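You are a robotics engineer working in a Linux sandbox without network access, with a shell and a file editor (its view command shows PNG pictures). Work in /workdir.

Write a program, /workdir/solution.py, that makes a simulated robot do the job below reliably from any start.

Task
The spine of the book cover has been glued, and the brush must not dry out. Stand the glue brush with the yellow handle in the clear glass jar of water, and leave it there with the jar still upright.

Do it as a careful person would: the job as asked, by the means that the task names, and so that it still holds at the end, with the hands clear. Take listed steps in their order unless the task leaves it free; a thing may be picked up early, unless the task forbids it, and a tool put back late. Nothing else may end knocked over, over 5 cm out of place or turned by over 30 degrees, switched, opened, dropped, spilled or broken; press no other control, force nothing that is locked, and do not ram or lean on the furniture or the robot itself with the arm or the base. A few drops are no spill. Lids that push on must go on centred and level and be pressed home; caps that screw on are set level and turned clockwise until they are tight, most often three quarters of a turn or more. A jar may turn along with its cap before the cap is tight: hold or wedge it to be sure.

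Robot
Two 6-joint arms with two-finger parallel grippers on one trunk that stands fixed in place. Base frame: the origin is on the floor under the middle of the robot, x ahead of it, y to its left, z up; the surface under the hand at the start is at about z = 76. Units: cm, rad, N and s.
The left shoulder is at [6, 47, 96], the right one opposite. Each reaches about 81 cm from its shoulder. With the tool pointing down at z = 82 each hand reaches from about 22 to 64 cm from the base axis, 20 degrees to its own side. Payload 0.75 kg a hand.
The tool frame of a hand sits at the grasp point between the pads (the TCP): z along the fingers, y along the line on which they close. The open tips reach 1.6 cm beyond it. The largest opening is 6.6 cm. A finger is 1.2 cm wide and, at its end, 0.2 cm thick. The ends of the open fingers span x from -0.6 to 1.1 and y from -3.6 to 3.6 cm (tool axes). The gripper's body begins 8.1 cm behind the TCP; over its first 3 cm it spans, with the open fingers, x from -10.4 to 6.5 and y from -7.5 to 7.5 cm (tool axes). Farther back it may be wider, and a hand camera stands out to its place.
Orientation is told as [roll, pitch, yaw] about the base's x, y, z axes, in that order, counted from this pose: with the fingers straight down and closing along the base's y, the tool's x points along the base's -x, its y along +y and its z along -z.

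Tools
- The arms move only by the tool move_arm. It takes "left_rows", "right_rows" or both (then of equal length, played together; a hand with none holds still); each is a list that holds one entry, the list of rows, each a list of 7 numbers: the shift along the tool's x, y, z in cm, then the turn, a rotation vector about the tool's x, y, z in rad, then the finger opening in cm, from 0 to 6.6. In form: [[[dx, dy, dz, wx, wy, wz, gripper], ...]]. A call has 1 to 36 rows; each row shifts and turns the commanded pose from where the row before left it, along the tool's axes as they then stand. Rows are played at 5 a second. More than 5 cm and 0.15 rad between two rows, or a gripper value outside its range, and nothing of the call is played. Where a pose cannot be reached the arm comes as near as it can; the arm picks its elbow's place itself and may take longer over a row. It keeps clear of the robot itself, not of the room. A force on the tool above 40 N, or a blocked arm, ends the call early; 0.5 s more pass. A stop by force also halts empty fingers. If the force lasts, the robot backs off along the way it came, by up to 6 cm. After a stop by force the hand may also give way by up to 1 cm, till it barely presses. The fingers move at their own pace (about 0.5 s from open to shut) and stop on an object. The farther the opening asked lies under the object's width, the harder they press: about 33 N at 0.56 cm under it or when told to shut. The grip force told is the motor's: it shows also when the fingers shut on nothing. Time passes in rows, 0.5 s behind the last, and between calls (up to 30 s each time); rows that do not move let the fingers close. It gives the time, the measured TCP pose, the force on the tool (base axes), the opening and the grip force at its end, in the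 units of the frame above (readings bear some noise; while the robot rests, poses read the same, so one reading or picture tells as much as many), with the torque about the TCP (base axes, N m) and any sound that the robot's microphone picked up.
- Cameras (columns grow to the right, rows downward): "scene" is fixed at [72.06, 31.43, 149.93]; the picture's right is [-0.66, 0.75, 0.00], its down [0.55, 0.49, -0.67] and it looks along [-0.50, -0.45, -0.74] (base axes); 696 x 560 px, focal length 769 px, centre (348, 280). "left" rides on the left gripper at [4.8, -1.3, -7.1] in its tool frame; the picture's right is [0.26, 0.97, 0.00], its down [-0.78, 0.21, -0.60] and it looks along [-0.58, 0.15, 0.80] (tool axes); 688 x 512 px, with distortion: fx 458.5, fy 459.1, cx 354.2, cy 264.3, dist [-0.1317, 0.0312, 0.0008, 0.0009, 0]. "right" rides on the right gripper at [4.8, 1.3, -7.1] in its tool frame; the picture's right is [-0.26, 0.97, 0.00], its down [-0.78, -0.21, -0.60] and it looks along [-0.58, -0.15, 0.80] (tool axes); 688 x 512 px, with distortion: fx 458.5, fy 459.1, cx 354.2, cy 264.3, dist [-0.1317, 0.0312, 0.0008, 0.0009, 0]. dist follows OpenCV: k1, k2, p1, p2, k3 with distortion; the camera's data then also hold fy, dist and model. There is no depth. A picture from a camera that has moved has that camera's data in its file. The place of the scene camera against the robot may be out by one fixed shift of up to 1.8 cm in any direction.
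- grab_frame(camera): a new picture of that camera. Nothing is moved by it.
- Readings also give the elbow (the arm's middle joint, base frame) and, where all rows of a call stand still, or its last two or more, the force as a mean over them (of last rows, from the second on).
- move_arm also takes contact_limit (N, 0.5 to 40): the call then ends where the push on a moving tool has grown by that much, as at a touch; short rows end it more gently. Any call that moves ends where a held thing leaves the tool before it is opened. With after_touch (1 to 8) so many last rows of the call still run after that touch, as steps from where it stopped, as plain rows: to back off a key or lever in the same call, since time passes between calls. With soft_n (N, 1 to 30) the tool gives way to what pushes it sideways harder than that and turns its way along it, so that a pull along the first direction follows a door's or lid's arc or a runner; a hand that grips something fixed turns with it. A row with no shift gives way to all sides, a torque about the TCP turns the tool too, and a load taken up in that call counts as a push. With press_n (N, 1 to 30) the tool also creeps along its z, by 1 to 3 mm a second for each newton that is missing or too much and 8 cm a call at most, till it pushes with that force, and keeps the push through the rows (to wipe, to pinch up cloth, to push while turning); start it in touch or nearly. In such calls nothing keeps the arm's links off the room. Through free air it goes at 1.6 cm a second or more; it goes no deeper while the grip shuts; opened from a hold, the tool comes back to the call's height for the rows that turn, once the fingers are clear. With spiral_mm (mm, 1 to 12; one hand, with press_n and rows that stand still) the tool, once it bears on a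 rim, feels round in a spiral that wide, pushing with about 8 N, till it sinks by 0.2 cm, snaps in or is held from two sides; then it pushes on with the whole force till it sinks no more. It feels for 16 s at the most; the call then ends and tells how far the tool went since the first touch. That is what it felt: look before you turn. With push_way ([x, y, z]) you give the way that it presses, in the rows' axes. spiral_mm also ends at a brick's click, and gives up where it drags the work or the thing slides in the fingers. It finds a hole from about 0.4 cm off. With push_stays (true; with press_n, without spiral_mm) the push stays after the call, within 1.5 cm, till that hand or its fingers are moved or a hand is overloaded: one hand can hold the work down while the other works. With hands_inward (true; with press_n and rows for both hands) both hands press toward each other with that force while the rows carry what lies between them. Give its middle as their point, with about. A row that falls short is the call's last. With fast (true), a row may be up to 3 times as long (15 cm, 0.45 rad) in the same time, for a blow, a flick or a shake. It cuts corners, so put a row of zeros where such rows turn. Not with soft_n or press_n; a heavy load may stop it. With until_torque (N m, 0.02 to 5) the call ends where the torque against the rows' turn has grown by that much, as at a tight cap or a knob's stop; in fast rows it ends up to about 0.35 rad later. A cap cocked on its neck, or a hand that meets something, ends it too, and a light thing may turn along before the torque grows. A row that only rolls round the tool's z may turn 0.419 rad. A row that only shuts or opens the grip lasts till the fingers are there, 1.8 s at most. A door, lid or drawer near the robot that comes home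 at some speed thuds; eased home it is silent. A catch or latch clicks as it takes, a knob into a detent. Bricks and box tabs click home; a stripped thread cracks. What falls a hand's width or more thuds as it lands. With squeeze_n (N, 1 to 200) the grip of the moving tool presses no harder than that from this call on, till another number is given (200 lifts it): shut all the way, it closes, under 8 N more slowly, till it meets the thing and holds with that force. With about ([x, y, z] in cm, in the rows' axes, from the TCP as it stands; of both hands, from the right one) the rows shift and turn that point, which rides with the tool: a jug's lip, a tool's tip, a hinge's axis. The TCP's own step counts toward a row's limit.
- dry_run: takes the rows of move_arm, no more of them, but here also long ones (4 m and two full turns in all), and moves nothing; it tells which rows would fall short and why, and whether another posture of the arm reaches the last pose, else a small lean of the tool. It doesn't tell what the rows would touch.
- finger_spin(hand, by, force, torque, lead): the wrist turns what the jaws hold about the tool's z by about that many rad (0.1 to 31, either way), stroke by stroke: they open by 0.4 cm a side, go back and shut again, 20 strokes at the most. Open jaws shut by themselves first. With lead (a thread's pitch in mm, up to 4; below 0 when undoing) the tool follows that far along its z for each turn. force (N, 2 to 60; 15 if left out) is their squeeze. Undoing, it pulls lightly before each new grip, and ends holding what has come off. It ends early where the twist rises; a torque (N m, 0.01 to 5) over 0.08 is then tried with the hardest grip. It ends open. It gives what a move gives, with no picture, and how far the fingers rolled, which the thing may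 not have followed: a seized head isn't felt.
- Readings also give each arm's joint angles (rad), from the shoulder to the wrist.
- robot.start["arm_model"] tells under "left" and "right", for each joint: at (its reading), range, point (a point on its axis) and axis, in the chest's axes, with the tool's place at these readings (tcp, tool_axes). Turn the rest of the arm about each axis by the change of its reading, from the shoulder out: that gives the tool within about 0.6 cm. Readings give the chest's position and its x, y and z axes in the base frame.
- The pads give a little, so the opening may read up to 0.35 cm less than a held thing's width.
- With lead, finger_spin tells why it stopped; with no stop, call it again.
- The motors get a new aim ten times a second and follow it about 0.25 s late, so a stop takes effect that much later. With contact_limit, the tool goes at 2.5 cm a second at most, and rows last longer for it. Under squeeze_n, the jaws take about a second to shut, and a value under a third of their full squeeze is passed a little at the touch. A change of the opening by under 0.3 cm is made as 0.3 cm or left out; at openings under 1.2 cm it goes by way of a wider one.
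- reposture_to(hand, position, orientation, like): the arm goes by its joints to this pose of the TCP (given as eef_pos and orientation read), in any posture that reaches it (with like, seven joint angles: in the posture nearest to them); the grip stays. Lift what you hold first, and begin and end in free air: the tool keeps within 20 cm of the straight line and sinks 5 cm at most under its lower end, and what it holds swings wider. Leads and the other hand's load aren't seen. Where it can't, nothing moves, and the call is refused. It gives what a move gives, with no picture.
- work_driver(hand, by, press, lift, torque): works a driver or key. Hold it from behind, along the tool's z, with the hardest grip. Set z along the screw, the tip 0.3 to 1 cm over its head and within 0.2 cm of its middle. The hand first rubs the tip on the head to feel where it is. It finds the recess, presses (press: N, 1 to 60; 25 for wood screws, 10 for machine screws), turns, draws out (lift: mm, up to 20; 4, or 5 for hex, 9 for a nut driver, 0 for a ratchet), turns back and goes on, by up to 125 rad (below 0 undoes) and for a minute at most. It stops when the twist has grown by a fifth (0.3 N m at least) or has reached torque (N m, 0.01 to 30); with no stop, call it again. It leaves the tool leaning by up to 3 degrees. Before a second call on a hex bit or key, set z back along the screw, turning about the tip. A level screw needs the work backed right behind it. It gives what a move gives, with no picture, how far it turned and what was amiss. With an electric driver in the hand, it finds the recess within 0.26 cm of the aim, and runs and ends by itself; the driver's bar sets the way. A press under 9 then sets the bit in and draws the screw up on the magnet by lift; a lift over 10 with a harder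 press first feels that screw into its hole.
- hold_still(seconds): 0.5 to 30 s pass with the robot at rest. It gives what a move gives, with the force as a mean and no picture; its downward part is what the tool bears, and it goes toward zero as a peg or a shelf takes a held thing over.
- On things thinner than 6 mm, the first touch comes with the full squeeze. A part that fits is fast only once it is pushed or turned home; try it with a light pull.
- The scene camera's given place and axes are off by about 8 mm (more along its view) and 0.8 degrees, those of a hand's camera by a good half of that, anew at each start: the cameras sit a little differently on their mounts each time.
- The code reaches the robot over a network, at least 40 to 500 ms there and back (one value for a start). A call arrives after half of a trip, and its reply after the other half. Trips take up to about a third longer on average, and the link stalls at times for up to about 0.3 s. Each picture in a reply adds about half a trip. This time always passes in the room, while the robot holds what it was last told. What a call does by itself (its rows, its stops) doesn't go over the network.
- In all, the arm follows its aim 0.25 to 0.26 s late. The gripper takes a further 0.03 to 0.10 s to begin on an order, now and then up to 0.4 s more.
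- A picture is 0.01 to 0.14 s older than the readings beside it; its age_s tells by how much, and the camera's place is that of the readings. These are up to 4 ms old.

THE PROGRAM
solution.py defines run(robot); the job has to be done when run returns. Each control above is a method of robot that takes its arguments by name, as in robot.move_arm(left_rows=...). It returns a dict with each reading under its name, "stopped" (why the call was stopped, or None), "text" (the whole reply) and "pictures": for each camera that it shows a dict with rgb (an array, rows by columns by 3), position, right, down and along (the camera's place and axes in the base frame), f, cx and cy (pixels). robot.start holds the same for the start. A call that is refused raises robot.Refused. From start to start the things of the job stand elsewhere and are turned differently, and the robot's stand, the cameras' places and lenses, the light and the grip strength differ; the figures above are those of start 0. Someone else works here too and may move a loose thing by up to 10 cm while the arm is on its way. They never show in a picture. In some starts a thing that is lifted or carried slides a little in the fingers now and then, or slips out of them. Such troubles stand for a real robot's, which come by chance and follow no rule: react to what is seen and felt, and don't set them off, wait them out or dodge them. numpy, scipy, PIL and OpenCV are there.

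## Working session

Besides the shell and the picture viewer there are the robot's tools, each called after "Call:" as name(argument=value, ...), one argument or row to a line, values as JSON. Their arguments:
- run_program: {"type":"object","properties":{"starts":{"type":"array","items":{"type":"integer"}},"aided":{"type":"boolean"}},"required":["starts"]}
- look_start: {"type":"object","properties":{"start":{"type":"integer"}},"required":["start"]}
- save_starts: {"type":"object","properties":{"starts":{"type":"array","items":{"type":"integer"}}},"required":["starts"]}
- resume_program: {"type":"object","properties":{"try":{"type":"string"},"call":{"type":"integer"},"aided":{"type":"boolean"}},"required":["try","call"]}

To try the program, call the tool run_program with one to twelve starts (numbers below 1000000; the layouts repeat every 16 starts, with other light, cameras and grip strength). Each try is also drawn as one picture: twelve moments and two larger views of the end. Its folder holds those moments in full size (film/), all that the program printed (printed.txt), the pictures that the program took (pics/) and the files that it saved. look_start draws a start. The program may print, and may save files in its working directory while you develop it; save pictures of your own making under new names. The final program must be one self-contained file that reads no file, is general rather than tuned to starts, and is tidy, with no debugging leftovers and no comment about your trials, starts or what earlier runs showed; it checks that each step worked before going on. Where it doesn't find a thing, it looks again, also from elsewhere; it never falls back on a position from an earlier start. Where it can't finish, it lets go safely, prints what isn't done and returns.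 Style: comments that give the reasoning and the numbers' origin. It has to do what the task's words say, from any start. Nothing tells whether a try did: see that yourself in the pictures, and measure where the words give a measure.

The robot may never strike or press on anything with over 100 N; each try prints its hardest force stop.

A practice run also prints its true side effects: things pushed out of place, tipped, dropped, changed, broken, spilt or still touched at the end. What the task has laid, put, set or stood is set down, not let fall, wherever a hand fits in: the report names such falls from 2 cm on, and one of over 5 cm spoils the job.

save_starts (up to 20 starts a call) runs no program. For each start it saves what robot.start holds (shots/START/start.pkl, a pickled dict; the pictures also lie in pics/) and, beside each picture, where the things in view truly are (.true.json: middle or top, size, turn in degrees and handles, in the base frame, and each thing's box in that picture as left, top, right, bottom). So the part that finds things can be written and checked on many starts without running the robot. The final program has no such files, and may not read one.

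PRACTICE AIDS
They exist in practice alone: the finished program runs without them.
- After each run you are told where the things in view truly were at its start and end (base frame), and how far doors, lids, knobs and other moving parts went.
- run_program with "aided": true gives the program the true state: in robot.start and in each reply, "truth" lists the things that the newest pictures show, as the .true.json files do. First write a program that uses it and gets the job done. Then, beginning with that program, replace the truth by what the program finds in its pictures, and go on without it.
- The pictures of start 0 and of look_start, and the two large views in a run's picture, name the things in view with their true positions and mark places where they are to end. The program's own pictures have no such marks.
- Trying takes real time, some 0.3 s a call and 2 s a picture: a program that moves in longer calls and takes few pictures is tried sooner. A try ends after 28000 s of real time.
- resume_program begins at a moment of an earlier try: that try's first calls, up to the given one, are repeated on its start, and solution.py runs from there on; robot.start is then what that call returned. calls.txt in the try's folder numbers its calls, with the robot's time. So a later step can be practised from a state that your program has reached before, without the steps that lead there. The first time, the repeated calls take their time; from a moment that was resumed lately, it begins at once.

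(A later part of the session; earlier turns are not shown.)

Call:
run_program(
  starts=[208,209,210,211,212,213,214,215,216,217,218,219],
)

```text
start 208: the program ran to its end; ended at 113 s after 73 calls; force stops 0; side effects: none; picture: runs/029_start208/film.png
truly, at the start (base frame, cm): glue brush middle [38.4, -13.3, 76.4], turned -157.0 degrees; water jar middle [43.3, 13.0, 80.8], turned 11.0 degrees
truly, at the end (base frame, cm): glue brush middle [44.9, 14.4, 84.2], turned -137.0 degrees; water jar middle [43.3, 13.0, 80.8], turned 11.0 degrees; glue pot middle [60.5, 28.5, 78.3], turned -90.0 degrees; ruler middle [58.0, -66.0, 76.1], turned -88.0 degrees; bone folder middle [60.4, 10.2, 76.3], turned -78.0 degrees; foil sheet middle [72.4, 26.5, 76.1], its own corners [[67.6, 34.0, 76.1], [67.3, 19.1, 76.0], [77.3, 18.9, 76.0], [77.5, 33.9, 76.1]], 100% lying open
truly, parts that move: cover spine turns from 90 (shut) to 0 (open) degrees: -0 at the start, -0 to -0 on the way, -0 at the end; front board turns from 90 (shut) to 0 (open) degrees: 0 at the start, 0 to 0 on the way, 0 at the end
Setback: the brush has moved.
Done: the brush stands in the upright jar.

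start 209: the program ran to its end; ended at 110 s after 70 calls; force stops 0; side effects: none; picture: runs/029_start209/film.png
truly, at the start (base frame, cm): glue brush middle [30.3, -6.2, 76.4], turned -27.0 degrees; water jar middle [44.0, 9.5, 80.8], turned -46.0 degrees; eraser middle [53.0, -9.0, 76.6], turned -65.0 degrees; glue pot middle [55.5, 28.5, 78.3], turned -90.0 degrees; bone folder middle [55.5, 10.2, 76.3], turned -78.0 degrees; pencil middle [58.5, -7.5, 76.4], turned -96.0 degrees; grey board middle [54.5, -25.5, 76.1], turned -4.0 degrees
truly, at the end (base frame, cm): glue brush middle [45.9, 10.3, 84.2], turned -158.0 degrees; water jar middle [44.0, 9.5, 80.8], turned -46.0 degrees; glue pot middle [55.5, 28.5, 78.3], turned -90.0 degrees; bone folder middle [55.5, 10.2, 76.3], turned -78.0 degrees; foil sheet middle [67.4, 26.4, 76.1], its own corners [[62.6, 34.0, 76.1], [62.3, 19.0, 76.0], [72.3, 18.9, 76.0], [72.6, 33.8, 76.1]], 100% lying open; ruler middle [53.0, -66.0, 76.1], turned -88.0 degrees; grey board middle [54.5, -25.5, 76.1], turned -4.0 degrees; press screw middle [74.5, -66.9, 101.7], turned to 0.0 degrees (shut 0.0, open 2925.0); iron weight middle [67.8, -38.8, 79.9], turned -90.0 degrees; pencil middle [58.5, -7.5, 76.4], turned -96.0 degrees; eraser middle [53.0, -9.0, 76.6], turned -65.0 degrees
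truly, parts that move: front board turns from 90 (shut) to 0 (open) degrees: 0 at the start, 0 to 0 on the way, 0 at the end; cover spine turns from 90 (shut) to 0 (open) degrees: -0 at the start, -0 to -0 on the way, -0 at the end; press screw turns from 0 (shut) to 2925 (open) degrees: 0 at the start, 0 to 0 on the way, 0 at the end
Setback: the brush has moved.
Done: the brush stands in the upright jar.

start 210: the program ran to its end; ended at 103 s after 63 calls; force stops 0; side effects: none; picture: runs/029_start210/film.png
truly, at the start (base frame, cm): glue brush middle [29.6, -10.0, 76.4], turned 10.0 degrees; water jar middle [40.3, 6.3, 80.8], turned 122.0 degrees; glue pot middle [55.5, 18.5, 78.3], turned -90.0 degrees; bone folder middle [55.4, 0.2, 76.3], turned -78.0 degrees; sponge middle [56.5, 33.0, 77.5]; eraser middle [53.0, -19.0, 76.6], turned -65.0 degrees; foil sheet middle [67.4, 16.5, 76.1], its own corners [[62.6, 24.0, 76.1], [62.3, 9.1, 76.0], [72.3, 8.9, 76.0], [72.5, 23.9, 76.1]], 100% lying open
truly, at the end (base frame, cm): glue brush middle [41.8, 7.8, 84.2], turned -146.0 degrees; water jar middle [40.3, 6.3, 80.8], turned 122.0 degrees; grey board middle [54.5, -35.5, 76.1], turned -4.0 degrees; ruler middle [53.0, -76.0, 76.1], turned -88.0 degrees; iron weight middle [67.8, -48.8, 79.9], turned -90.0 degrees
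truly, parts that move: front board turns from 90 (shut) to 0 (open) degrees: 0 at the start, 0 to 0 on the way, 0 at the end; cover spine turns from 90 (shut) to 0 (open) degrees: -0 at the start, -0 to -0 on the way, -0 at the end
Done: the brush stands in the upright jar.

start 211: the program ran to its end; ended at 72 s after 54 calls; force stops 0; side effects: none; picture: runs/029_start211/film.png
truly, at the start (base frame, cm): glue brush middle [41.3, -7.7, 76.4], turned 108.0 degrees; water jar middle [38.3, 16.3, 80.8], turned 127.0 degrees; glue pot middle [60.5, 33.5, 78.3], turned -90.0 degrees; bone folder middle [60.4, 15.2, 76.3], turned -78.0 degrees; sponge middle [61.5, 48.0, 77.5]; eraser middle [58.0, -4.0, 76.6], turned -65.0 degrees; foil sheet middle [72.4, 31.5, 76.1], its own corners [[67.6, 39.0, 76.1], [67.3, 24.1, 76.0], [77.3, 23.9, 76.0], [77.5, 38.9, 76.1]], 100% lying open
truly, at the end (base frame, cm): glue brush middle [36.8, 14.9, 84.2], turned 37.0 degrees; water jar middle [38.3, 16.3, 80.8], turned 127.0 degrees; glue pot middle [60.5, 33.5, 78.3], turned -90.0 degrees; ruler middle [58.0, -61.0, 76.1], turned -88.0 degrees; sponge middle [61.5, 48.0, 77.5]; bone folder middle [60.4, 15.2, 76.3], turned -78.0 degrees; foil sheet middle [72.4, 31.5, 76.1], its own corners [[67.6, 39.0, 76.1], [67.3, 24.1, 76.0], [77.3, 23.9, 76.0], [77.5, 38.9, 76.1]], 100% lying open
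Done: the brush stands in the upright jar.

start 212: the program ran to its end; ended at 88 s after 56 calls; force stops 0; side effects: none; picture: runs/029_start212/film.png
truly, at the start (base frame, cm): glue brush middle [48.1, -17.6, 76.4], turned -93.0 degrees; water jar middle [42.2, 6.9, 80.8], turned -78.0 degrees; eraser middle [63.0, -9.0, 76.6], turned -65.0 degrees; grey board middle [64.5, -25.5, 76.1], turned -4.0 degrees; bone folder middle [65.5, 10.2, 76.3], turned -78.0 degrees; pencil middle [68.5, -7.5, 76.4], turned -96.0 degrees; glue pot middle [65.5, 28.5, 78.3], turned -90.0 degrees
truly, at the end (base frame, cm): glue brush middle [44.1, 7.8, 84.2], turned -150.0 degrees; water jar middle [42.2, 6.9, 80.8], turned -78.0 degrees; glue pot middle [65.5, 28.5, 78.3], turned -90.0 degrees; bone folder middle [65.5, 10.2, 76.3], turned -78.0 degrees; sponge middle [66.5, 43.0, 77.5]; foil sheet middle [77.4, 26.4, 76.1], its own corners [[72.6, 34.0, 76.1], [72.3, 19.0, 76.0], [82.3, 18.9, 76.0], [82.6, 33.8, 76.1]], 100% lying open; ruler middle [63.0, -66.0, 76.1], turned -88.0 degrees; cotton rag middle [64.6, 57.4, 77.0], its own corners [[68.4, 61.8, 76.1], [73.7, 55.4, 76.1], [58.1, 49.3, 76.1], [60.7, 60.1, 76.5]], 64% lying open; eraser middle [63.0, -9.0, 76.6], turned -65.0 degrees
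truly, parts that move: cover spine turns from 90 (shut) to 0 (open) degrees: -0 at the start, -0 to -0 on the way, -0 at the end
Done: the brush stands in the upright jar.

start 213: the program ran to its end; ended at 84 s after 54 calls; force stops 0; side effects: none; picture: runs/029_start213/film.png
truly, at the start (base frame, cm): glue brush middle [42.0, -13.6, 76.4], turned 78.0 degrees; water jar middle [42.8, 11.9, 80.8], turned 99.0 degrees; grey board middle [64.5, -15.5, 76.1], turned -4.0 degrees; eraser middle [63.0, 1.0, 76.6], turned -65.0 degrees
truly, at the end (base frame, cm): glue brush middle [44.7, 12.7, 84.2], turned -162.0 degrees; water jar middle [42.8, 11.9, 80.8], turned 99.0 degrees; ruler middle [63.0, -56.0, 76.1], turned -88.0 degrees
Done: the brush stands in the upright jar.

start 214: the program ran to its end; ended at 112 s after 71 calls; force stops 0; side effects: none; picture: runs/029_start214/film.png
truly, at the start (base frame, cm): glue brush middle [40.0, -15.7, 76.4], turned 138.0 degrees; water jar middle [47.6, 13.4, 80.8], turned -105.0 degrees; bone folder middle [60.4, 5.2, 76.3], turned -78.0 degrees; glue pot middle [60.5, 23.5, 78.3], turned -90.0 degrees; eraser middle [58.0, -14.0, 76.6], turned -65.0 degrees
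truly, at the end (base frame, cm): glue brush middle [49.7, 13.4, 84.1], turned -177.0 degrees; water jar middle [47.6, 13.4, 80.8], turned -104.0 degrees; ruler middle [58.0, -71.0, 76.1], turned -88.0 degrees; grey board middle [59.5, -30.5, 76.1], turned -4.0 degrees
truly, parts that move: cover spine turns from 90 (shut) to 0 (open) degrees: -0 at the start, -0 to -0 on the way, -0 at the end; front board turns from 90 (shut) to 0 (open) degrees: 0 at the start, 0 to 0 on the way, 0 at the end
Setback: the brush has moved.
Done: the brush stands in the upright jar.

start 215: the program ran to its end; ended at 99 s after 67 calls; force stops 0; side effects: none; picture: runs/029_start215/film.png
truly, at the start (base frame, cm): glue brush middle [40.0, -1.2, 76.4], turned -55.0 degrees; water jar middle [42.1, 13.5, 80.8], turned -169.0 degrees; eraser middle [58.0, -4.0, 76.6], turned -65.0 degrees; grey board middle [59.5, -20.5, 76.1], turned -4.0 degrees; pencil middle [63.5, -2.5, 76.4], turned -96.0 degrees; bone folder middle [60.5, 15.2, 76.3], turned -78.0 degrees
truly, at the end (base frame, cm): glue brush middle [40.3, 12.4, 84.2], turned 37.0 degrees; water jar middle [42.1, 13.5, 80.8], turned -169.0 degrees; eraser middle [58.0, -4.0, 76.6], turned -65.0 degrees; pencil middle [63.5, -2.5, 76.4], turned -96.0 degrees; grey board middle [59.5, -20.5, 76.1], turned -4.0 degrees; sponge middle [61.5, 48.0, 77.5]; cotton rag middle [59.6, 62.4, 77.0], its own corners [[63.4, 66.8, 76.1], [68.7, 60.4, 76.1], [53.1, 54.3, 76.1], [55.7, 65.1, 76.5]], 64% lying open; bone folder middle [60.5, 15.2, 76.3], turned -78.0 degrees; glue pot middle [60.5, 33.5, 78.3], turned -90.0 degrees
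truly, parts that move: front board turns from 90 (shut) to 0 (open) degrees: 0 at the start, 0 to 0 on the way, 0 at the end
Setback: the brush has moved.
Done: the brush stands in the upright jar.

start 216: the program ran to its end; ended at 75 s after 52 calls; force stops 0; side effects: none; picture: runs/029_start216/film.png
truly, at the start (base frame, cm): glue brush middle [40.4, -39.4, 76.4], turned 155.0 degrees; water jar middle [35.5, -3.4, 80.8], turned -42.0 degrees; glue pot middle [55.5, -1.5, 78.3], turned -90.0 degrees; eraser middle [53.0, -39.0, 76.6], turned -65.0 degrees; sponge middle [56.5, 13.0, 77.5]; bone folder middle [55.4, -19.8, 76.3], turned -78.0 degrees; grey board middle [54.5, -55.5, 76.1], turned -4.0 degrees; pencil middle [58.5, -37.5, 76.4], turned -96.0 degrees
truly, at the end (base frame, cm): glue brush middle [34.7, -1.5, 84.2], turned -63.0 degrees; water jar middle [35.5, -3.4, 80.8], turned -42.0 degrees; sponge middle [56.5, 13.0, 77.5]; cotton rag middle [54.6, 27.4, 77.0], its own corners [[58.4, 31.8, 76.1], [63.7, 25.4, 76.1], [48.1, 19.3, 76.1], [50.7, 30.1, 76.5]], 64% lying open; grey board middle [54.5, -55.5, 76.1], turned -4.0 degrees; glue pot middle [55.5, -1.5, 78.3], turned -90.0 degrees; eraser middle [53.0, -39.0, 76.6], turned -65.0 degrees; pencil middle [58.5, -37.5, 76.4], turned -96.0 degrees; foil sheet middle [67.4, -3.6, 76.1], its own corners [[62.6, 4.0, 76.1], [62.3, -11.0, 76.0], [72.3, -11.1, 76.0], [72.6, 3.8, 76.1]], 100% lying open
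truly, parts that move: cover spine turns from 90 (shut) to 0 (open) degrees: -0 at the start, -0 to -0 on the way, -0 at the end; fifth signature turns from 0 (shut) to 175 (open) degrees: -0 at the start, -0 to -0 on the way, -0 at the end; third signature turns from 0 (shut) to 175 (open) degrees: -0 at the start, -0 to -0 on the way, -0 at the end; fourth signature turns from 0 (shut) to 175 (open) degrees: -0 at the start, -0 to -0 on the way, -0 at the end; second signature turns from 0 (shut) to 175 (open) degrees: -0 at the start, -0 to -0 on the way, -0 at the end; front board turns from 90 (shut) to 0 (open) degrees: 0 at the start, 0 to 0 on the way, 0 at the end
Done: the brush stands in the upright jar.

start 217: the program ran to its end; ended at 133 s after 85 calls; force stops 0; side effects: none; picture: runs/029_start217/film.png
truly, at the start (base frame, cm): glue brush middle [48.5, -7.5, 76.4], turned -77.0 degrees; water jar middle [48.8, 17.1, 80.8], turned -141.0 degrees; eraser middle [58.0, -4.0, 76.6], turned -65.0 degrees; grey board middle [59.5, -20.5, 76.1], turned -4.0 degrees; pencil middle [63.5, -2.5, 76.4], turned -96.0 degrees; bone folder middle [60.4, 15.2, 76.3], turned -78.0 degrees
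truly, at the end (base frame, cm): glue brush middle [48.1, 15.2, 84.2], turned 70.0 degrees; water jar middle [48.8, 17.1, 80.8], turned -141.0 degrees; eraser middle [58.0, -4.0, 76.6], turned -65.0 degrees; pencil middle [63.5, -2.5, 76.4], turned -96.0 degrees; grey board middle [59.5, -20.5, 76.1], turned -4.0 degrees; sponge middle [61.5, 48.0, 77.5]; cotton rag middle [59.6, 62.4, 77.0], its own corners [[63.4, 66.8, 76.1], [68.7, 60.5, 76.1], [53.1, 54.3, 76.1], [55.7, 65.1, 76.5]], 64% lying open; bone folder middle [60.4, 15.2, 76.3], turned -78.0 degrees; glue pot middle [60.5, 33.5, 78.3], turned -90.0 degrees
truly, parts that move: cover spine turns from 90 (shut) to 0 (open) degrees: -0 at the start, -0 to -0 on the way, -0 at the end; front board turns from 90 (shut) to 0 (open) degrees: 0 at the start, 0 to 0 on the way, 0 at the end; third signature turns from 0 (shut) to 175 (open) degrees: -0 at the start, -0 to -0 on the way, -0 at the end; fifth signature turns from 0 (shut) to 175 (open) degrees: -0 at the start, -0 to -0 on the way, -0 at the end; second signature turns from 0 (shut) to 175 (open) degrees: -0 at the start, -0 to -0 on the way, -0 at the end; fourth signature turns from 0 (shut) to 175 (open) degrees: -0 at the start, -0 to -0 on the way, -0 at the end
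Setback: the brush slipped out of the fingers.
Done: the brush stands in the upright jar.

start 218: the program ran to its end; ended at 130 s after 70 calls; force stops 0; side effects: none; picture: runs/029_start218/film.png
truly, at the start (base frame, cm): glue brush middle [31.2, -14.0, 76.4], turned 165.0 degrees; water jar middle [32.2, 11.6, 80.8], turned 114.0 degrees; eraser middle [53.0, -9.0, 76.6], turned -65.0 degrees; bone folder middle [55.5, 10.2, 76.3], turned -78.0 degrees; grey board middle [54.5, -25.5, 76.1], turned -4.0 degrees; pencil middle [58.5, -7.5, 76.4], turned -96.0 degrees; glue pot middle [55.5, 28.5, 78.3], turned -90.0 degrees
truly, at the end (base frame, cm): glue brush middle [32.3, 13.7, 84.2], turned -86.0 degrees; water jar middle [32.2, 11.6, 80.8], turned 114.0 degrees; ruler middle [53.0, -66.0, 76.1], turned -88.0 degrees; grey board middle [54.5, -25.5, 76.1], turned -4.0 degrees; iron weight middle [67.8, -38.8, 79.9], turned -90.0 degrees
truly, parts that move: fifth signature turns from 0 (shut) to 175 (open) degrees: -0 at the start, -0 to -0 on the way, -0 at the end; third signature turns from 0 (shut) to 175 (open) degrees: -0 at the start, -0 to -0 on the way, -0 at the end; fourth signature turns from 0 (shut) to 175 (open) degrees: -0 at the start, -0 to -0 on the way, -0 at the end; second signature turns from 0 (shut) to 175 (open) degrees: -0 at the start, -0 to -0 on the way, -0 at the end; cover spine turns from 90 (shut) to 0 (open) degrees: -0 at the start, -0 to -0 on the way, -0 at the end; front board turns from 90 (shut) to 0 (open) degrees: 0 at the start, 0 to 0 on the way, 0 at the end
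Setback: the brush has moved.
Done: the brush stands in the upright jar.

start 219: the program ran to its end; ended at 84 s after 47 calls; force stops 0; side effects: none; picture: runs/029_start219/film.png
truly, at the start (base frame, cm): glue brush middle [35.0, -4.5, 76.4], turned 122.0 degrees; water jar middle [50.7, 39.0, 80.8], turned -111.0 degrees; eraser middle [63.0, 1.0, 76.6], turned -65.0 degrees
truly, at the end (base frame, cm): glue brush middle [50.7, 36.9, 84.2], turned 88.0 degrees; water jar middle [50.7, 39.0, 80.8], turned -111.0 degrees; sponge middle [66.5, 53.0, 77.5]; glue pot middle [65.5, 38.5, 78.3], turned -90.0 degrees; cotton rag middle [64.6, 67.4, 77.0], its own corners [[68.4, 71.8, 76.1], [73.7, 65.5, 76.1], [58.1, 59.3, 76.1], [60.7, 70.1, 76.5]], 64% lying open
Done: the brush stands in the upright jar.
```

Call:
run_program(
  starts=[220,221,222,223,224,225,226,227,228,229,230,231],
)

```text
start 220: the program ran to its end; ended at 90 s after 51 calls; force stops 0; side effects: none; picture: runs/030_start220/film.png
truly, at the start (base frame, cm): glue brush middle [31.9, -10.4, 76.4], turned -24.0 degrees; water jar middle [42.0, 6.4, 80.8], turned 60.0 degrees; eraser middle [58.0, -14.0, 76.6], turned -65.0 degrees
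truly, at the end (base frame, cm): glue brush middle [42.3, 8.5, 84.2], turned -103.0 degrees; water jar middle [42.0, 6.4, 80.8], turned 60.0 degrees; glue pot middle [60.5, 23.5, 78.3], turned -90.0 degrees; bone folder middle [60.4, 5.2, 76.3], turned -78.0 degrees; ruler middle [58.0, -71.0, 76.1], turned -88.0 degrees; foil sheet middle [72.4, 21.5, 76.1], its own corners [[67.6, 29.0, 76.1], [67.3, 14.1, 76.0], [77.3, 13.9, 76.0], [77.5, 28.9, 76.1]], 100% lying open; grey board middle [59.5, -30.5, 76.1], turned -4.0 degrees
Done: the brush stands in the upright jar.

start 221: the program ran to its end; ended at 119 s after 75 calls; force stops 0; side effects: none; picture: runs/030_start221/film.png
truly, at the start (base frame, cm): glue brush middle [36.4, -13.9, 76.4], turned -67.0 degrees; water jar middle [39.2, 11.3, 80.8], turned -16.0 degrees; grey board middle [54.5, -15.5, 76.1], turned -4.0 degrees; eraser middle [53.0, 1.0, 76.6], turned -65.0 degrees; bone folder middle [55.4, 20.2, 76.3], turned -78.0 degrees; pencil middle [58.5, 2.5, 76.4], turned -96.0 degrees; glue pot middle [55.5, 38.5, 78.3], turned -90.0 degrees
truly, at the end (base frame, cm): glue brush middle [39.3, 13.4, 84.2], turned -99.0 degrees; water jar middle [39.2, 11.3, 80.8], turned -16.0 degrees; ruler middle [53.0, -56.0, 76.1], turned -88.0 degrees; bone folder middle [55.4, 20.2, 76.3], turned -78.0 degrees; eraser middle [53.0, 1.0, 76.6], turned -65.0 degrees; pencil middle [58.5, 2.5, 76.4], turned -96.0 degrees; press platen middle [74.5, -55.5, 86.7], slid to 0.0 (shut 0.0, open 6.5)
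truly, parts that move: press platen slides from 0 (shut) to 65 (open) mm: 0 at the start, 0 to 0 on the way, 0 at the end; press screw turns from 0 (shut) to 2925 (open) degrees: 0 at the start, 0 to 0 on the way, 0 at the end; fifth signature turns from 0 (shut) to 175 (open) degrees: -0 at the start, -0 to -0 on the way, -0 at the end; fourth signature turns from 0 (shut) to 175 (open) degrees: -0 at the start, -0 to -0 on the way, -0 at the end; third signature turns from 0 (shut) to 175 (open) degrees: -0 at the start, -0 to -0 on the way, -0 at the end; second signature turns from 0 (shut) to 175 (open) degrees: -0 at the start, -0 to -0 on the way, -0 at the end; cover spine turns from 90 (shut) to 0 (open) degrees: -0 at the start, -0 to -0 on the way, -0 at the end; front board turns from 90 (shut) to 0 (open) degrees: 0 at the start, 0 to 0 on the way, 0 at the end
Setback: the brush has moved.
Done: the brush stands in the upright jar.

start 222: the program ran to its end; ended at 71 s after 47 calls; force stops 0; side effects: none; picture: runs/030_start222/film.png
truly, at the start (base frame, cm): glue brush middle [28.1, -0.9, 76.4], turned -87.0 degrees; water jar middle [33.7, 25.4, 80.8], turned -51.0 degrees; eraser middle [53.0, -9.0, 76.6], turned -65.0 degrees; glue pot middle [55.5, 28.5, 78.3], turned -90.0 degrees; bone folder middle [55.5, 10.2, 76.3], turned -78.0 degrees; pencil middle [58.5, -7.5, 76.4], turned -96.0 degrees; sponge middle [56.5, 43.0, 77.5]; grey board middle [54.5, -25.5, 76.1], turned -4.0 degrees
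truly, at the end (base frame, cm): glue brush middle [31.9, 24.3, 84.2], turned 32.0 degrees; water jar middle [33.7, 25.4, 80.8], turned -51.0 degrees; cotton rag middle [54.6, 57.4, 77.0], its own corners [[58.4, 61.8, 76.1], [63.7, 55.4, 76.1], [48.1, 49.3, 76.1], [50.7, 60.1, 76.5]], 64% lying open; bone folder middle [55.5, 10.2, 76.3], turned -78.0 degrees; sponge middle [56.5, 43.0, 77.5]; glue pot middle [55.5, 28.5, 78.3], turned -90.0 degrees
Done: the brush stands in the upright jar.

start 223: the program ran to its end; ended at 205 s after 135 calls; force stops 0; side effects: none; picture: runs/030_start223/film.png
truly, at the start (base frame, cm): glue brush middle [36.5, 2.2, 76.4], turned 166.0 degrees; water jar middle [35.7, 18.6, 80.8], turned -146.0 degrees; eraser middle [53.0, -9.0, 76.6], turned -65.0 degrees; glue pot middle [55.5, 28.5, 78.3], turned -90.0 degrees; pencil middle [58.5, -7.5, 76.4], turned -96.0 degrees; bone folder middle [55.5, 10.2, 76.3], turned -78.0 degrees; sponge middle [56.5, 43.0, 77.5]; grey board middle [54.5, -25.5, 76.1], turned -4.0 degrees
truly, at the end (base frame, cm): glue brush middle [36.8, 20.4, 84.1], turned -117.0 degrees; water jar middle [35.7, 18.6, 80.8], turned -146.0 degrees; glue pot middle [55.5, 28.5, 78.3], turned -90.0 degrees; ruler middle [53.0, -66.0, 76.1], turned -88.0 degrees; sponge middle [56.5, 43.0, 77.5]; bone folder middle [55.5, 10.2, 76.3], turned -78.0 degrees; cotton rag middle [54.6, 57.4, 77.0], its own corners [[58.4, 61.8, 76.1], [63.7, 55.4, 76.1], [48.1, 49.3, 76.1], [50.7, 60.1, 76.5]], 64% lying open; grey board middle [54.5, -25.5, 76.1], turned -4.0 degrees; iron weight middle [67.8, -38.8, 79.9], turned -90.0 degrees; foil sheet middle [67.4, 26.4, 76.1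], its own corners [[62.6, 34.0, 76.1], [62.3, 19.0, 76.0], [72.3, 18.9, 76.0], [72.6, 33.8, 76.1]], 100% lying open
truly, parts that move: cover spine turns from 90 (shut) to 0 (open) degrees: -0 at the start, -0 to -0 on the way, -0 at the end; front board turns from 90 (shut) to 0 (open) degrees: 0 at the start, 0 to 0 on the way, 0 at the end; third signature turns from 0 (shut) to 175 (open) degrees: -0 at the start, -0 to -0 on the way, -0 at the end; second signature turns from 0 (shut) to 175 (open) degrees: -0 at the start, -0 to -0 on the way, -0 at the end
Setback: the brush has moved.
Setback: the brush has moved.
Done: the brush stands in the upright jar.

start 224: the program ran to its end; ended at 75 s after 54 calls; force stops 0; side effects: none; picture: runs/030_start224/film.png
truly, at the start (base frame, cm): glue brush middle [38.4, -13.3, 76.4], turned -157.0 degrees; water jar middle [43.3, 13.0, 80.8], turned 11.0 degrees; eraser middle [58.0, -9.0, 76.6], turned -65.0 degrees; grey board middle [59.5, -25.5, 76.1], turned -4.0 degrees; pencil middle [63.5, -7.5, 76.4], turned -96.0 degrees
truly, at the end (base frame, cm): glue brush middle [45.0, 14.2, 84.2], turned -155.0 degrees; water jar middle [43.3, 13.0, 80.8], turned 11.0 degrees; ruler middle [58.0, -66.0, 76.1], turned -88.0 degrees
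truly, parts that move: cover spine turns from 90 (shut) to 0 (open) degrees: -0 at the start, -0 to -0 on the way, -0 at the end; front board turns from 90 (shut) to 0 (open) degrees: 0 at the start, 0 to 0 on the way, 0 at the end
Done: the brush stands in the upright jar.

start 225: the program ran to its end; ended at 221 s after 131 calls; force stops 0; side effects: none; picture: runs/030_start225/film.png
truly, at the start (base frame, cm): glue brush middle [30.3, -6.2, 76.4], turned -27.0 degrees; water jar middle [44.0, 9.5, 80.8], turned -46.0 degrees; eraser middle [53.0, -9.0, 76.6], turned -65.0 degrees; bone folder middle [55.5, 10.2, 76.3], turned -78.0 degrees; pencil middle [58.5, -7.5, 76.4], turned -96.0 degrees; grey board middle [54.5, -25.5, 76.1], turned -4.0 degrees
truly, at the end (base frame, cm): glue brush middle [45.6, 10.8, 84.2], turned -145.0 degrees; water jar middle [44.0, 9.5, 80.8], turned -46.0 degrees; glue pot middle [55.5, 28.5, 78.3], turned -90.0 degrees; bone folder middle [55.5, 10.2, 76.3], turned -78.0 degrees; sponge middle [56.5, 43.0, 77.5]; foil sheet middle [67.4, 26.4, 76.1], its own corners [[62.6, 34.0, 76.1], [62.3, 19.0, 76.0], [72.3, 18.9, 76.0], [72.6, 33.8, 76.1]], 100% lying open; ruler middle [53.0, -66.0, 76.1], turned -88.0 degrees; grey board middle [54.5, -25.5, 76.1], turned -4.0 degrees; pencil middle [58.5, -7.5, 76.4], turned -96.0 degrees; iron weight middle [67.8, -38.8, 79.9], turned -90.0 degrees; eraser middle [53.0, -9.0, 76.6], turned -65.0 degrees; cotton rag middle [54.6, 57.4, 77.0], its own corners [[58.4, 61.8, 76.1], [63.7, 55.4, 76.1], [48.1, 49.3, 76.1], [50.7, 60.1, 76.5]], 64% lying open
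truly, parts that move: front board turns from 90 (shut) to 0 (open) degrees: 0 at the start, 0 to 0 on the way, 0 at the end; cover spine turns from 90 (shut) to 0 (open) degrees: -0 at the start, -0 to -0 on the way, -0 at the end
Setback: the brush has moved.
Setback: the brush slipped out of the fingers.
Setback: the brush slipped out of the fingers.
Done: the brush stands in the upright jar.

start 226: the program ran to its end; ended at 99 s after 60 calls; force stops 0; side effects: none; picture: runs/030_start226/film.png
truly, at the start (base frame, cm): glue brush middle [29.6, -10.0, 76.4], turned 10.0 degrees; water jar middle [40.3, 6.3, 80.8], turned 122.0 degrees; eraser middle [53.0, -19.0, 76.6], turned -65.0 degrees; glue pot middle [55.5, 18.5, 78.3], turned -90.0 degrees
truly, at the end (base frame, cm): glue brush middle [40.1, 8.4, 84.1], turned -82.0 degrees; water jar middle [40.3, 6.3, 80.8], turned 122.0 degrees; grey board middle [54.5, -35.5, 76.1], turned -4.0 degrees; ruler middle [53.0, -76.0, 76.1], turned -88.0 degrees; bone folder middle [55.4, 0.2, 76.3], turned -78.0 degrees; iron weight middle [67.8, -48.8, 79.9], turned -90.0 degrees; glue pot middle [55.5, 18.5, 78.3], turned -90.0 degrees
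truly, parts that move: front board turns from 90 (shut) to 0 (open) degrees: 0 at the start, 0 to 0 on the way, 0 at the end
Done: the brush stands in the upright jar.

start 227: the program ran to its end; ended at 98 s after 60 calls; force stops 0; side effects: none; picture: runs/030_start227/film.png
truly, at the start (base frame, cm): glue brush middle [41.3, -7.7, 76.4], turned 108.0 degrees; water jar middle [38.3, 16.3, 80.8], turned 127.0 degrees; glue pot middle [60.5, 33.5, 78.3], turned -90.0 degrees; bone folder middle [60.4, 15.2, 76.3], turned -78.0 degrees; eraser middle [58.0, -4.0, 76.6], turned -65.0 degrees; grey board middle [59.5, -20.5, 76.1], turned -4.0 degrees; sponge middle [61.5, 48.0, 77.5]; pencil middle [63.5, -2.5, 76.4], turned -96.0 degrees; foil sheet middle [72.4, 31.5, 76.1], its own corners [[67.6, 39.0, 76.1], [67.3, 24.1, 76.0], [77.3, 23.9, 76.0], [77.5, 38.9, 76.1]], 100% lying open
truly, at the end (base frame, cm): glue brush middle [40.2, 17.2, 84.2], turned -147.0 degrees; water jar middle [38.3, 16.3, 80.8], turned 127.0 degrees; ruler middle [58.0, -61.0, 76.1], turned -88.0 degrees; glue pot middle [60.5, 33.5, 78.3], turned -90.0 degrees; bone folder middle [60.4, 15.2, 76.3], turned -78.0 degrees
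Done: the brush stands in the upright jar.

start 228: the program ran to its end; ended at 74 s after 50 calls; force stops 0; side effects: none; picture: runs/030_start228/film.png
truly, at the start (base frame, cm): glue brush middle [48.1, -17.6, 76.4], turned -93.0 degrees; water jar middle [42.2, 6.9, 80.8], turned -78.0 degrees; bone folder middle [65.5, 10.2, 76.3], turned -78.0 degrees; eraser middle [63.0, -9.0, 76.6], turned -65.0 degrees
truly, at the end (base frame, cm): glue brush middle [44.0, 7.9, 84.2], turned -149.0 degrees; water jar middle [42.2, 6.9, 80.8], turned -78.0 degrees; glue pot middle [65.5, 28.5, 78.3], turned -90.0 degrees; bone folder middle [65.5, 10.2, 76.3], turned -78.0 degrees; sponge middle [66.5, 43.0, 77.5]; foil sheet middle [77.4, 26.4, 76.1], its own corners [[72.6, 34.0, 76.1], [72.3, 19.0, 76.0], [82.3, 18.9, 76.0], [82.6, 33.8, 76.1]], 100% lying open; ruler middle [63.0, -66.0, 76.1], turned -88.0 degrees; cotton rag middle [64.6, 57.4, 77.0], its own corners [[68.4, 61.8, 76.1], [73.7, 55.4, 76.1], [58.1, 49.3, 76.1], [60.7, 60.1, 76.5]], 64% lying open; eraser middle [63.0, -9.0, 76.6], turned -65.0 degrees; pencil middle [68.5, -7.5, 76.4], turned -96.0 degrees
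truly, parts that move: cover spine turns from 90 (shut) to 0 (open) degrees: -0 at the start, -0 to -0 on the way, -0 at the end
Done: the brush stands in the upright jar.

start 229: the program ran to its end; ended at 78 s after 51 calls; force stops 0; side effects: none; picture: runs/030_start229/film.png
truly, at the start (base frame, cm): glue brush middle [42.0, -13.6, 76.4], turned 78.0 degrees; water jar middle [42.8, 11.9, 80.8], turned 99.0 degrees; grey board middle [64.5, -15.5, 76.1], turned -4.0 degrees; eraser middle [63.0, 1.0, 76.6], turned -65.0 degrees; bone folder middle [65.5, 20.2, 76.3], turned -78.0 degrees
truly, at the end (base frame, cm): glue brush middle [44.8, 12.7, 84.2], turned -151.0 degrees; water jar middle [42.8, 11.9, 80.8], turned 99.0 degrees; bone folder middle [65.5, 20.2, 76.3], turned -78.0 degrees; ruler middle [63.0, -56.0, 76.1], turned -88.0 degrees; eraser middle [63.0, 1.0, 76.6], turned -65.0 degrees
Done: the brush stands in the upright jar.

start 230: the program ran to its end; ended at 71 s after 54 calls; force stops 0; side effects: none; picture: runs/030_start230/film.png
truly, at the start (base frame, cm): glue brush middle [40.0, -15.7, 76.4], turned 138.0 degrees; water jar middle [47.6, 13.4, 80.8], turned -105.0 degrees; glue pot middle [60.5, 23.5, 78.3], turned -90.0 degrees; bone folder middle [60.4, 5.2, 76.3], turned -78.0 degrees; eraser middle [58.0, -14.0, 76.6], turned -65.0 degrees
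truly, at the end (base frame, cm): glue brush middle [49.7, 13.4, 84.2], turned -177.0 degrees; water jar middle [47.6, 13.4, 80.8], turned -104.0 degrees; glue pot middle [60.5, 23.5, 78.3], turned -90.0 degrees; sponge middle [61.5, 38.0, 77.5]; ruler middle [58.0, -71.0, 76.1], turned -88.0 degrees; bone folder middle [60.4, 5.2, 76.3], turned -78.0 degrees; foil sheet middle [72.4, 21.5, 76.1], its own corners [[67.6, 29.0, 76.1], [67.3, 14.1, 76.0], [77.3, 13.9, 76.0], [77.5, 28.9, 76.1]], 100% lying open; grey board middle [59.5, -30.5, 76.1], turned -4.0 degrees
truly, parts that move: cover spine turns from 90 (shut) to 0 (open) degrees: -0 at the start, -0 to -0 on the way, -0 at the end; front board turns from 90 (shut) to 0 (open) degrees: 0 at the start, 0 to 0 on the way, 0 at the end
Done: the brush stands in the upright jar.

start 231: the program ran to its end; ended at 74 s after 51 calls; force stops 0; side effects: none; picture: runs/030_start231/film.png
truly, at the start (base frame, cm): glue brush middle [40.0, -1.2, 76.4], turned -55.0 degrees; water jar middle [42.1, 13.5, 80.8], turned -169.0 degrees; glue pot middle [60.5, 33.5, 78.3], turned -90.0 degrees; bone folder middle [60.4, 15.2, 76.3], turned -78.0 degrees; eraser middle [58.0, -4.0, 76.6], turned -65.0 degrees; grey board middle [59.5, -20.5, 76.1], turned -4.0 degrees; pencil middle [63.5, -2.5, 76.4], turned -96.0 degrees
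truly, at the end (base frame, cm): glue brush middle [44.1, 12.9, 84.1], turned 162.0 degrees; water jar middle [42.1, 13.5, 80.8], turned -169.0 degrees; eraser middle [58.0, -4.0, 76.6], turned -65.0 degrees; pencil middle [63.5, -2.5, 76.4], turned -96.0 degrees; grey board middle [59.5, -20.5, 76.1], turned -4.0 degrees; bone folder middle [60.4, 15.2, 76.3], turned -78.0 degrees; sponge middle [61.5, 48.0, 77.5]; cotton rag middle [59.6, 62.4, 77.0], its own corners [[63.4, 66.8, 76.1], [68.7, 60.5, 76.1], [53.1, 54.3, 76.1], [55.7, 65.1, 76.5]], 64% lying open; glue pot middle [60.5, 33.5, 78.3], turned -90.0 degrees
truly, parts that move: front board turns from 90 (shut) to 0 (open) degrees: 0 at the start, 0 to 0 on the way, 0 at the end
Done: the brush stands in the upright jar.
```

```bash
cd /workdir && cmp solution.py runs/030_start231/solution.py && echo "same file"; echo slips: $(grep -c slipped runs/029_*/printed.txt runs/030_*/printed.txt | grep -v ':0'); echo moved: $(grep -l "has moved\|no longer" runs/029_*/printed.txt runs/030_*/printed.txt | wc -l); cat runs/029_*/printed.txt runs/030_*/printed.txt | sort | uniq -c
python3 - <<'E'
import glob
from PIL import Image,ImageDraw
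ds=sorted(glob.glob('runs/029_*')+glob.glob('runs/030_*'))
W,H=320,258
m=Image.new('RGB',(6*W,4*H))
for i,d in enumerate(ds):
    im=Image.open(sorted(glob.glob(d+'/film/*.png'))[-1]).convert('RGB').resize((W,H),Image.LANCZOS)
    ImageDraw.Draw(im).text((4,4),d[-3:],fill=(255,0,0)); m.paste(im,(i%6*W,i//6*H))
m.save('dev/ends.png')
E
```

```text
same file
slips: runs/029_start217/printed.txt:1 runs/030_start225/printed.txt:2
moved: 8
     24 Done: the brush stands in the upright jar.
      9 Setback: the brush has moved.
      3 Setback: the brush slipped out of the fingers.
```

View /workdir/dev/ends.png

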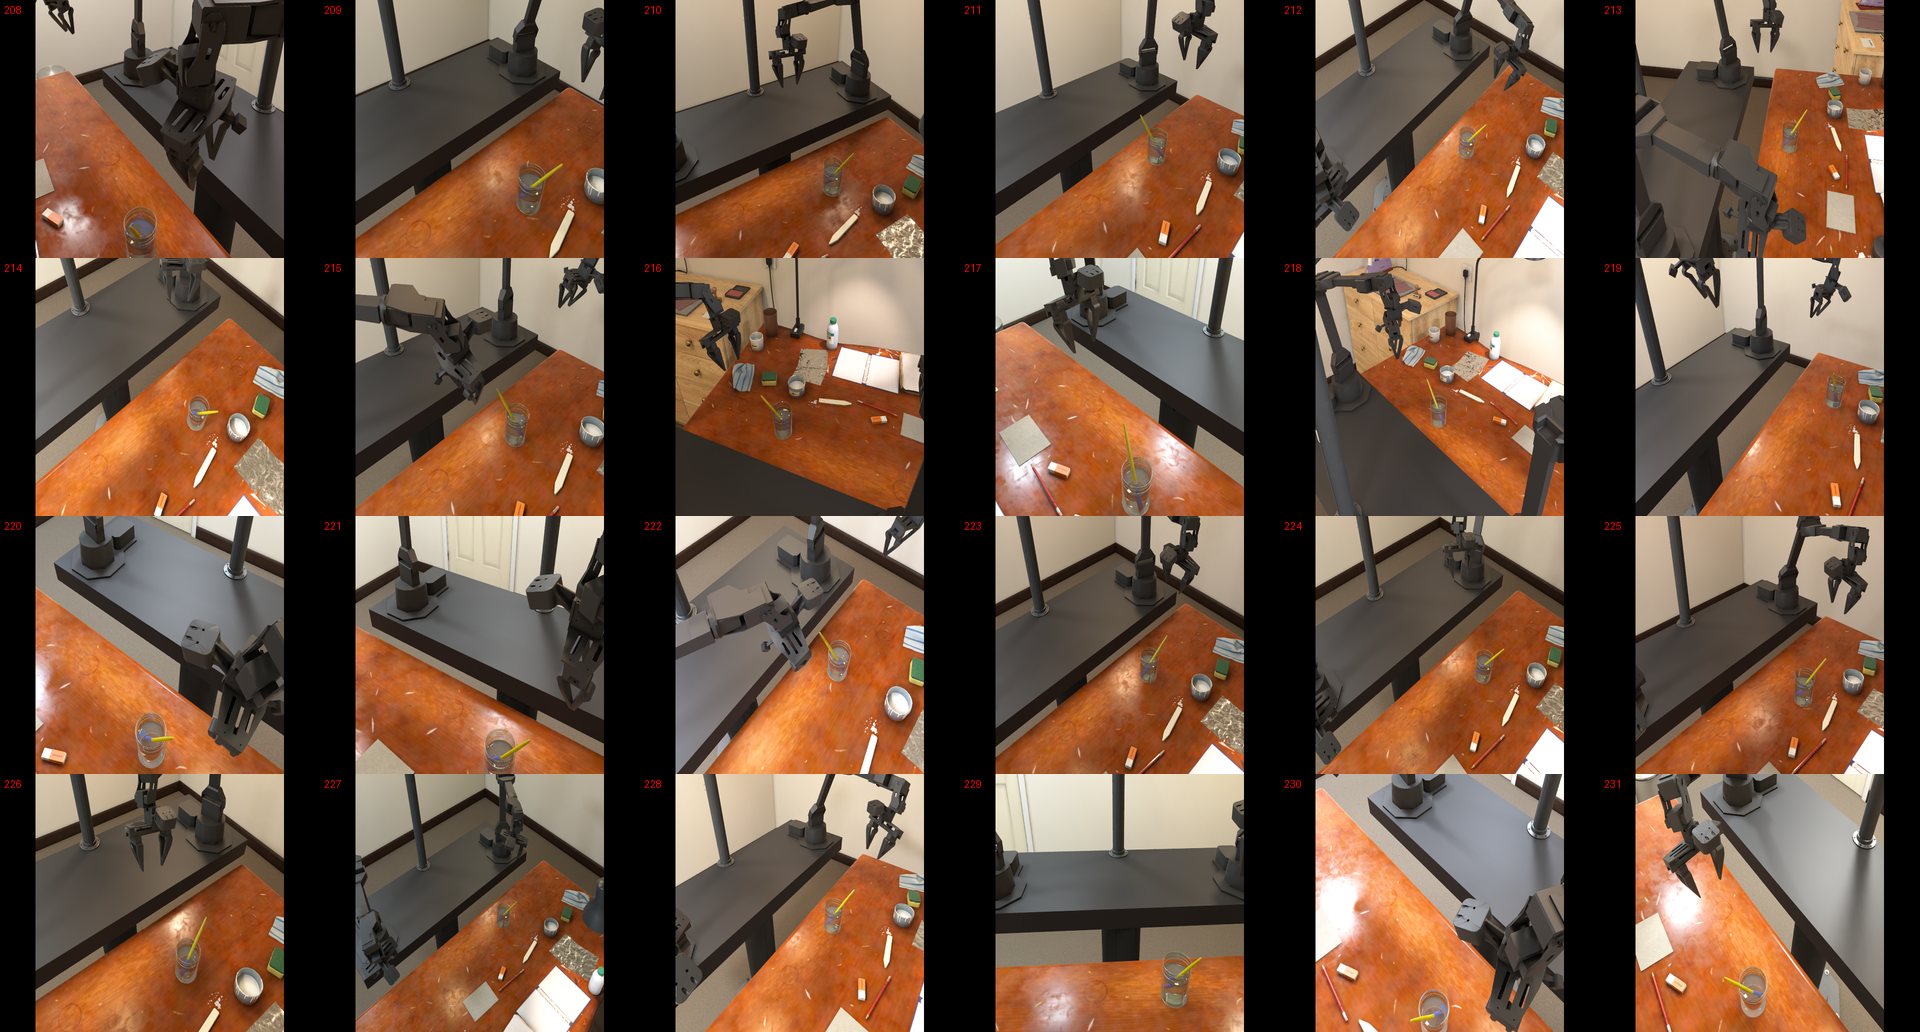

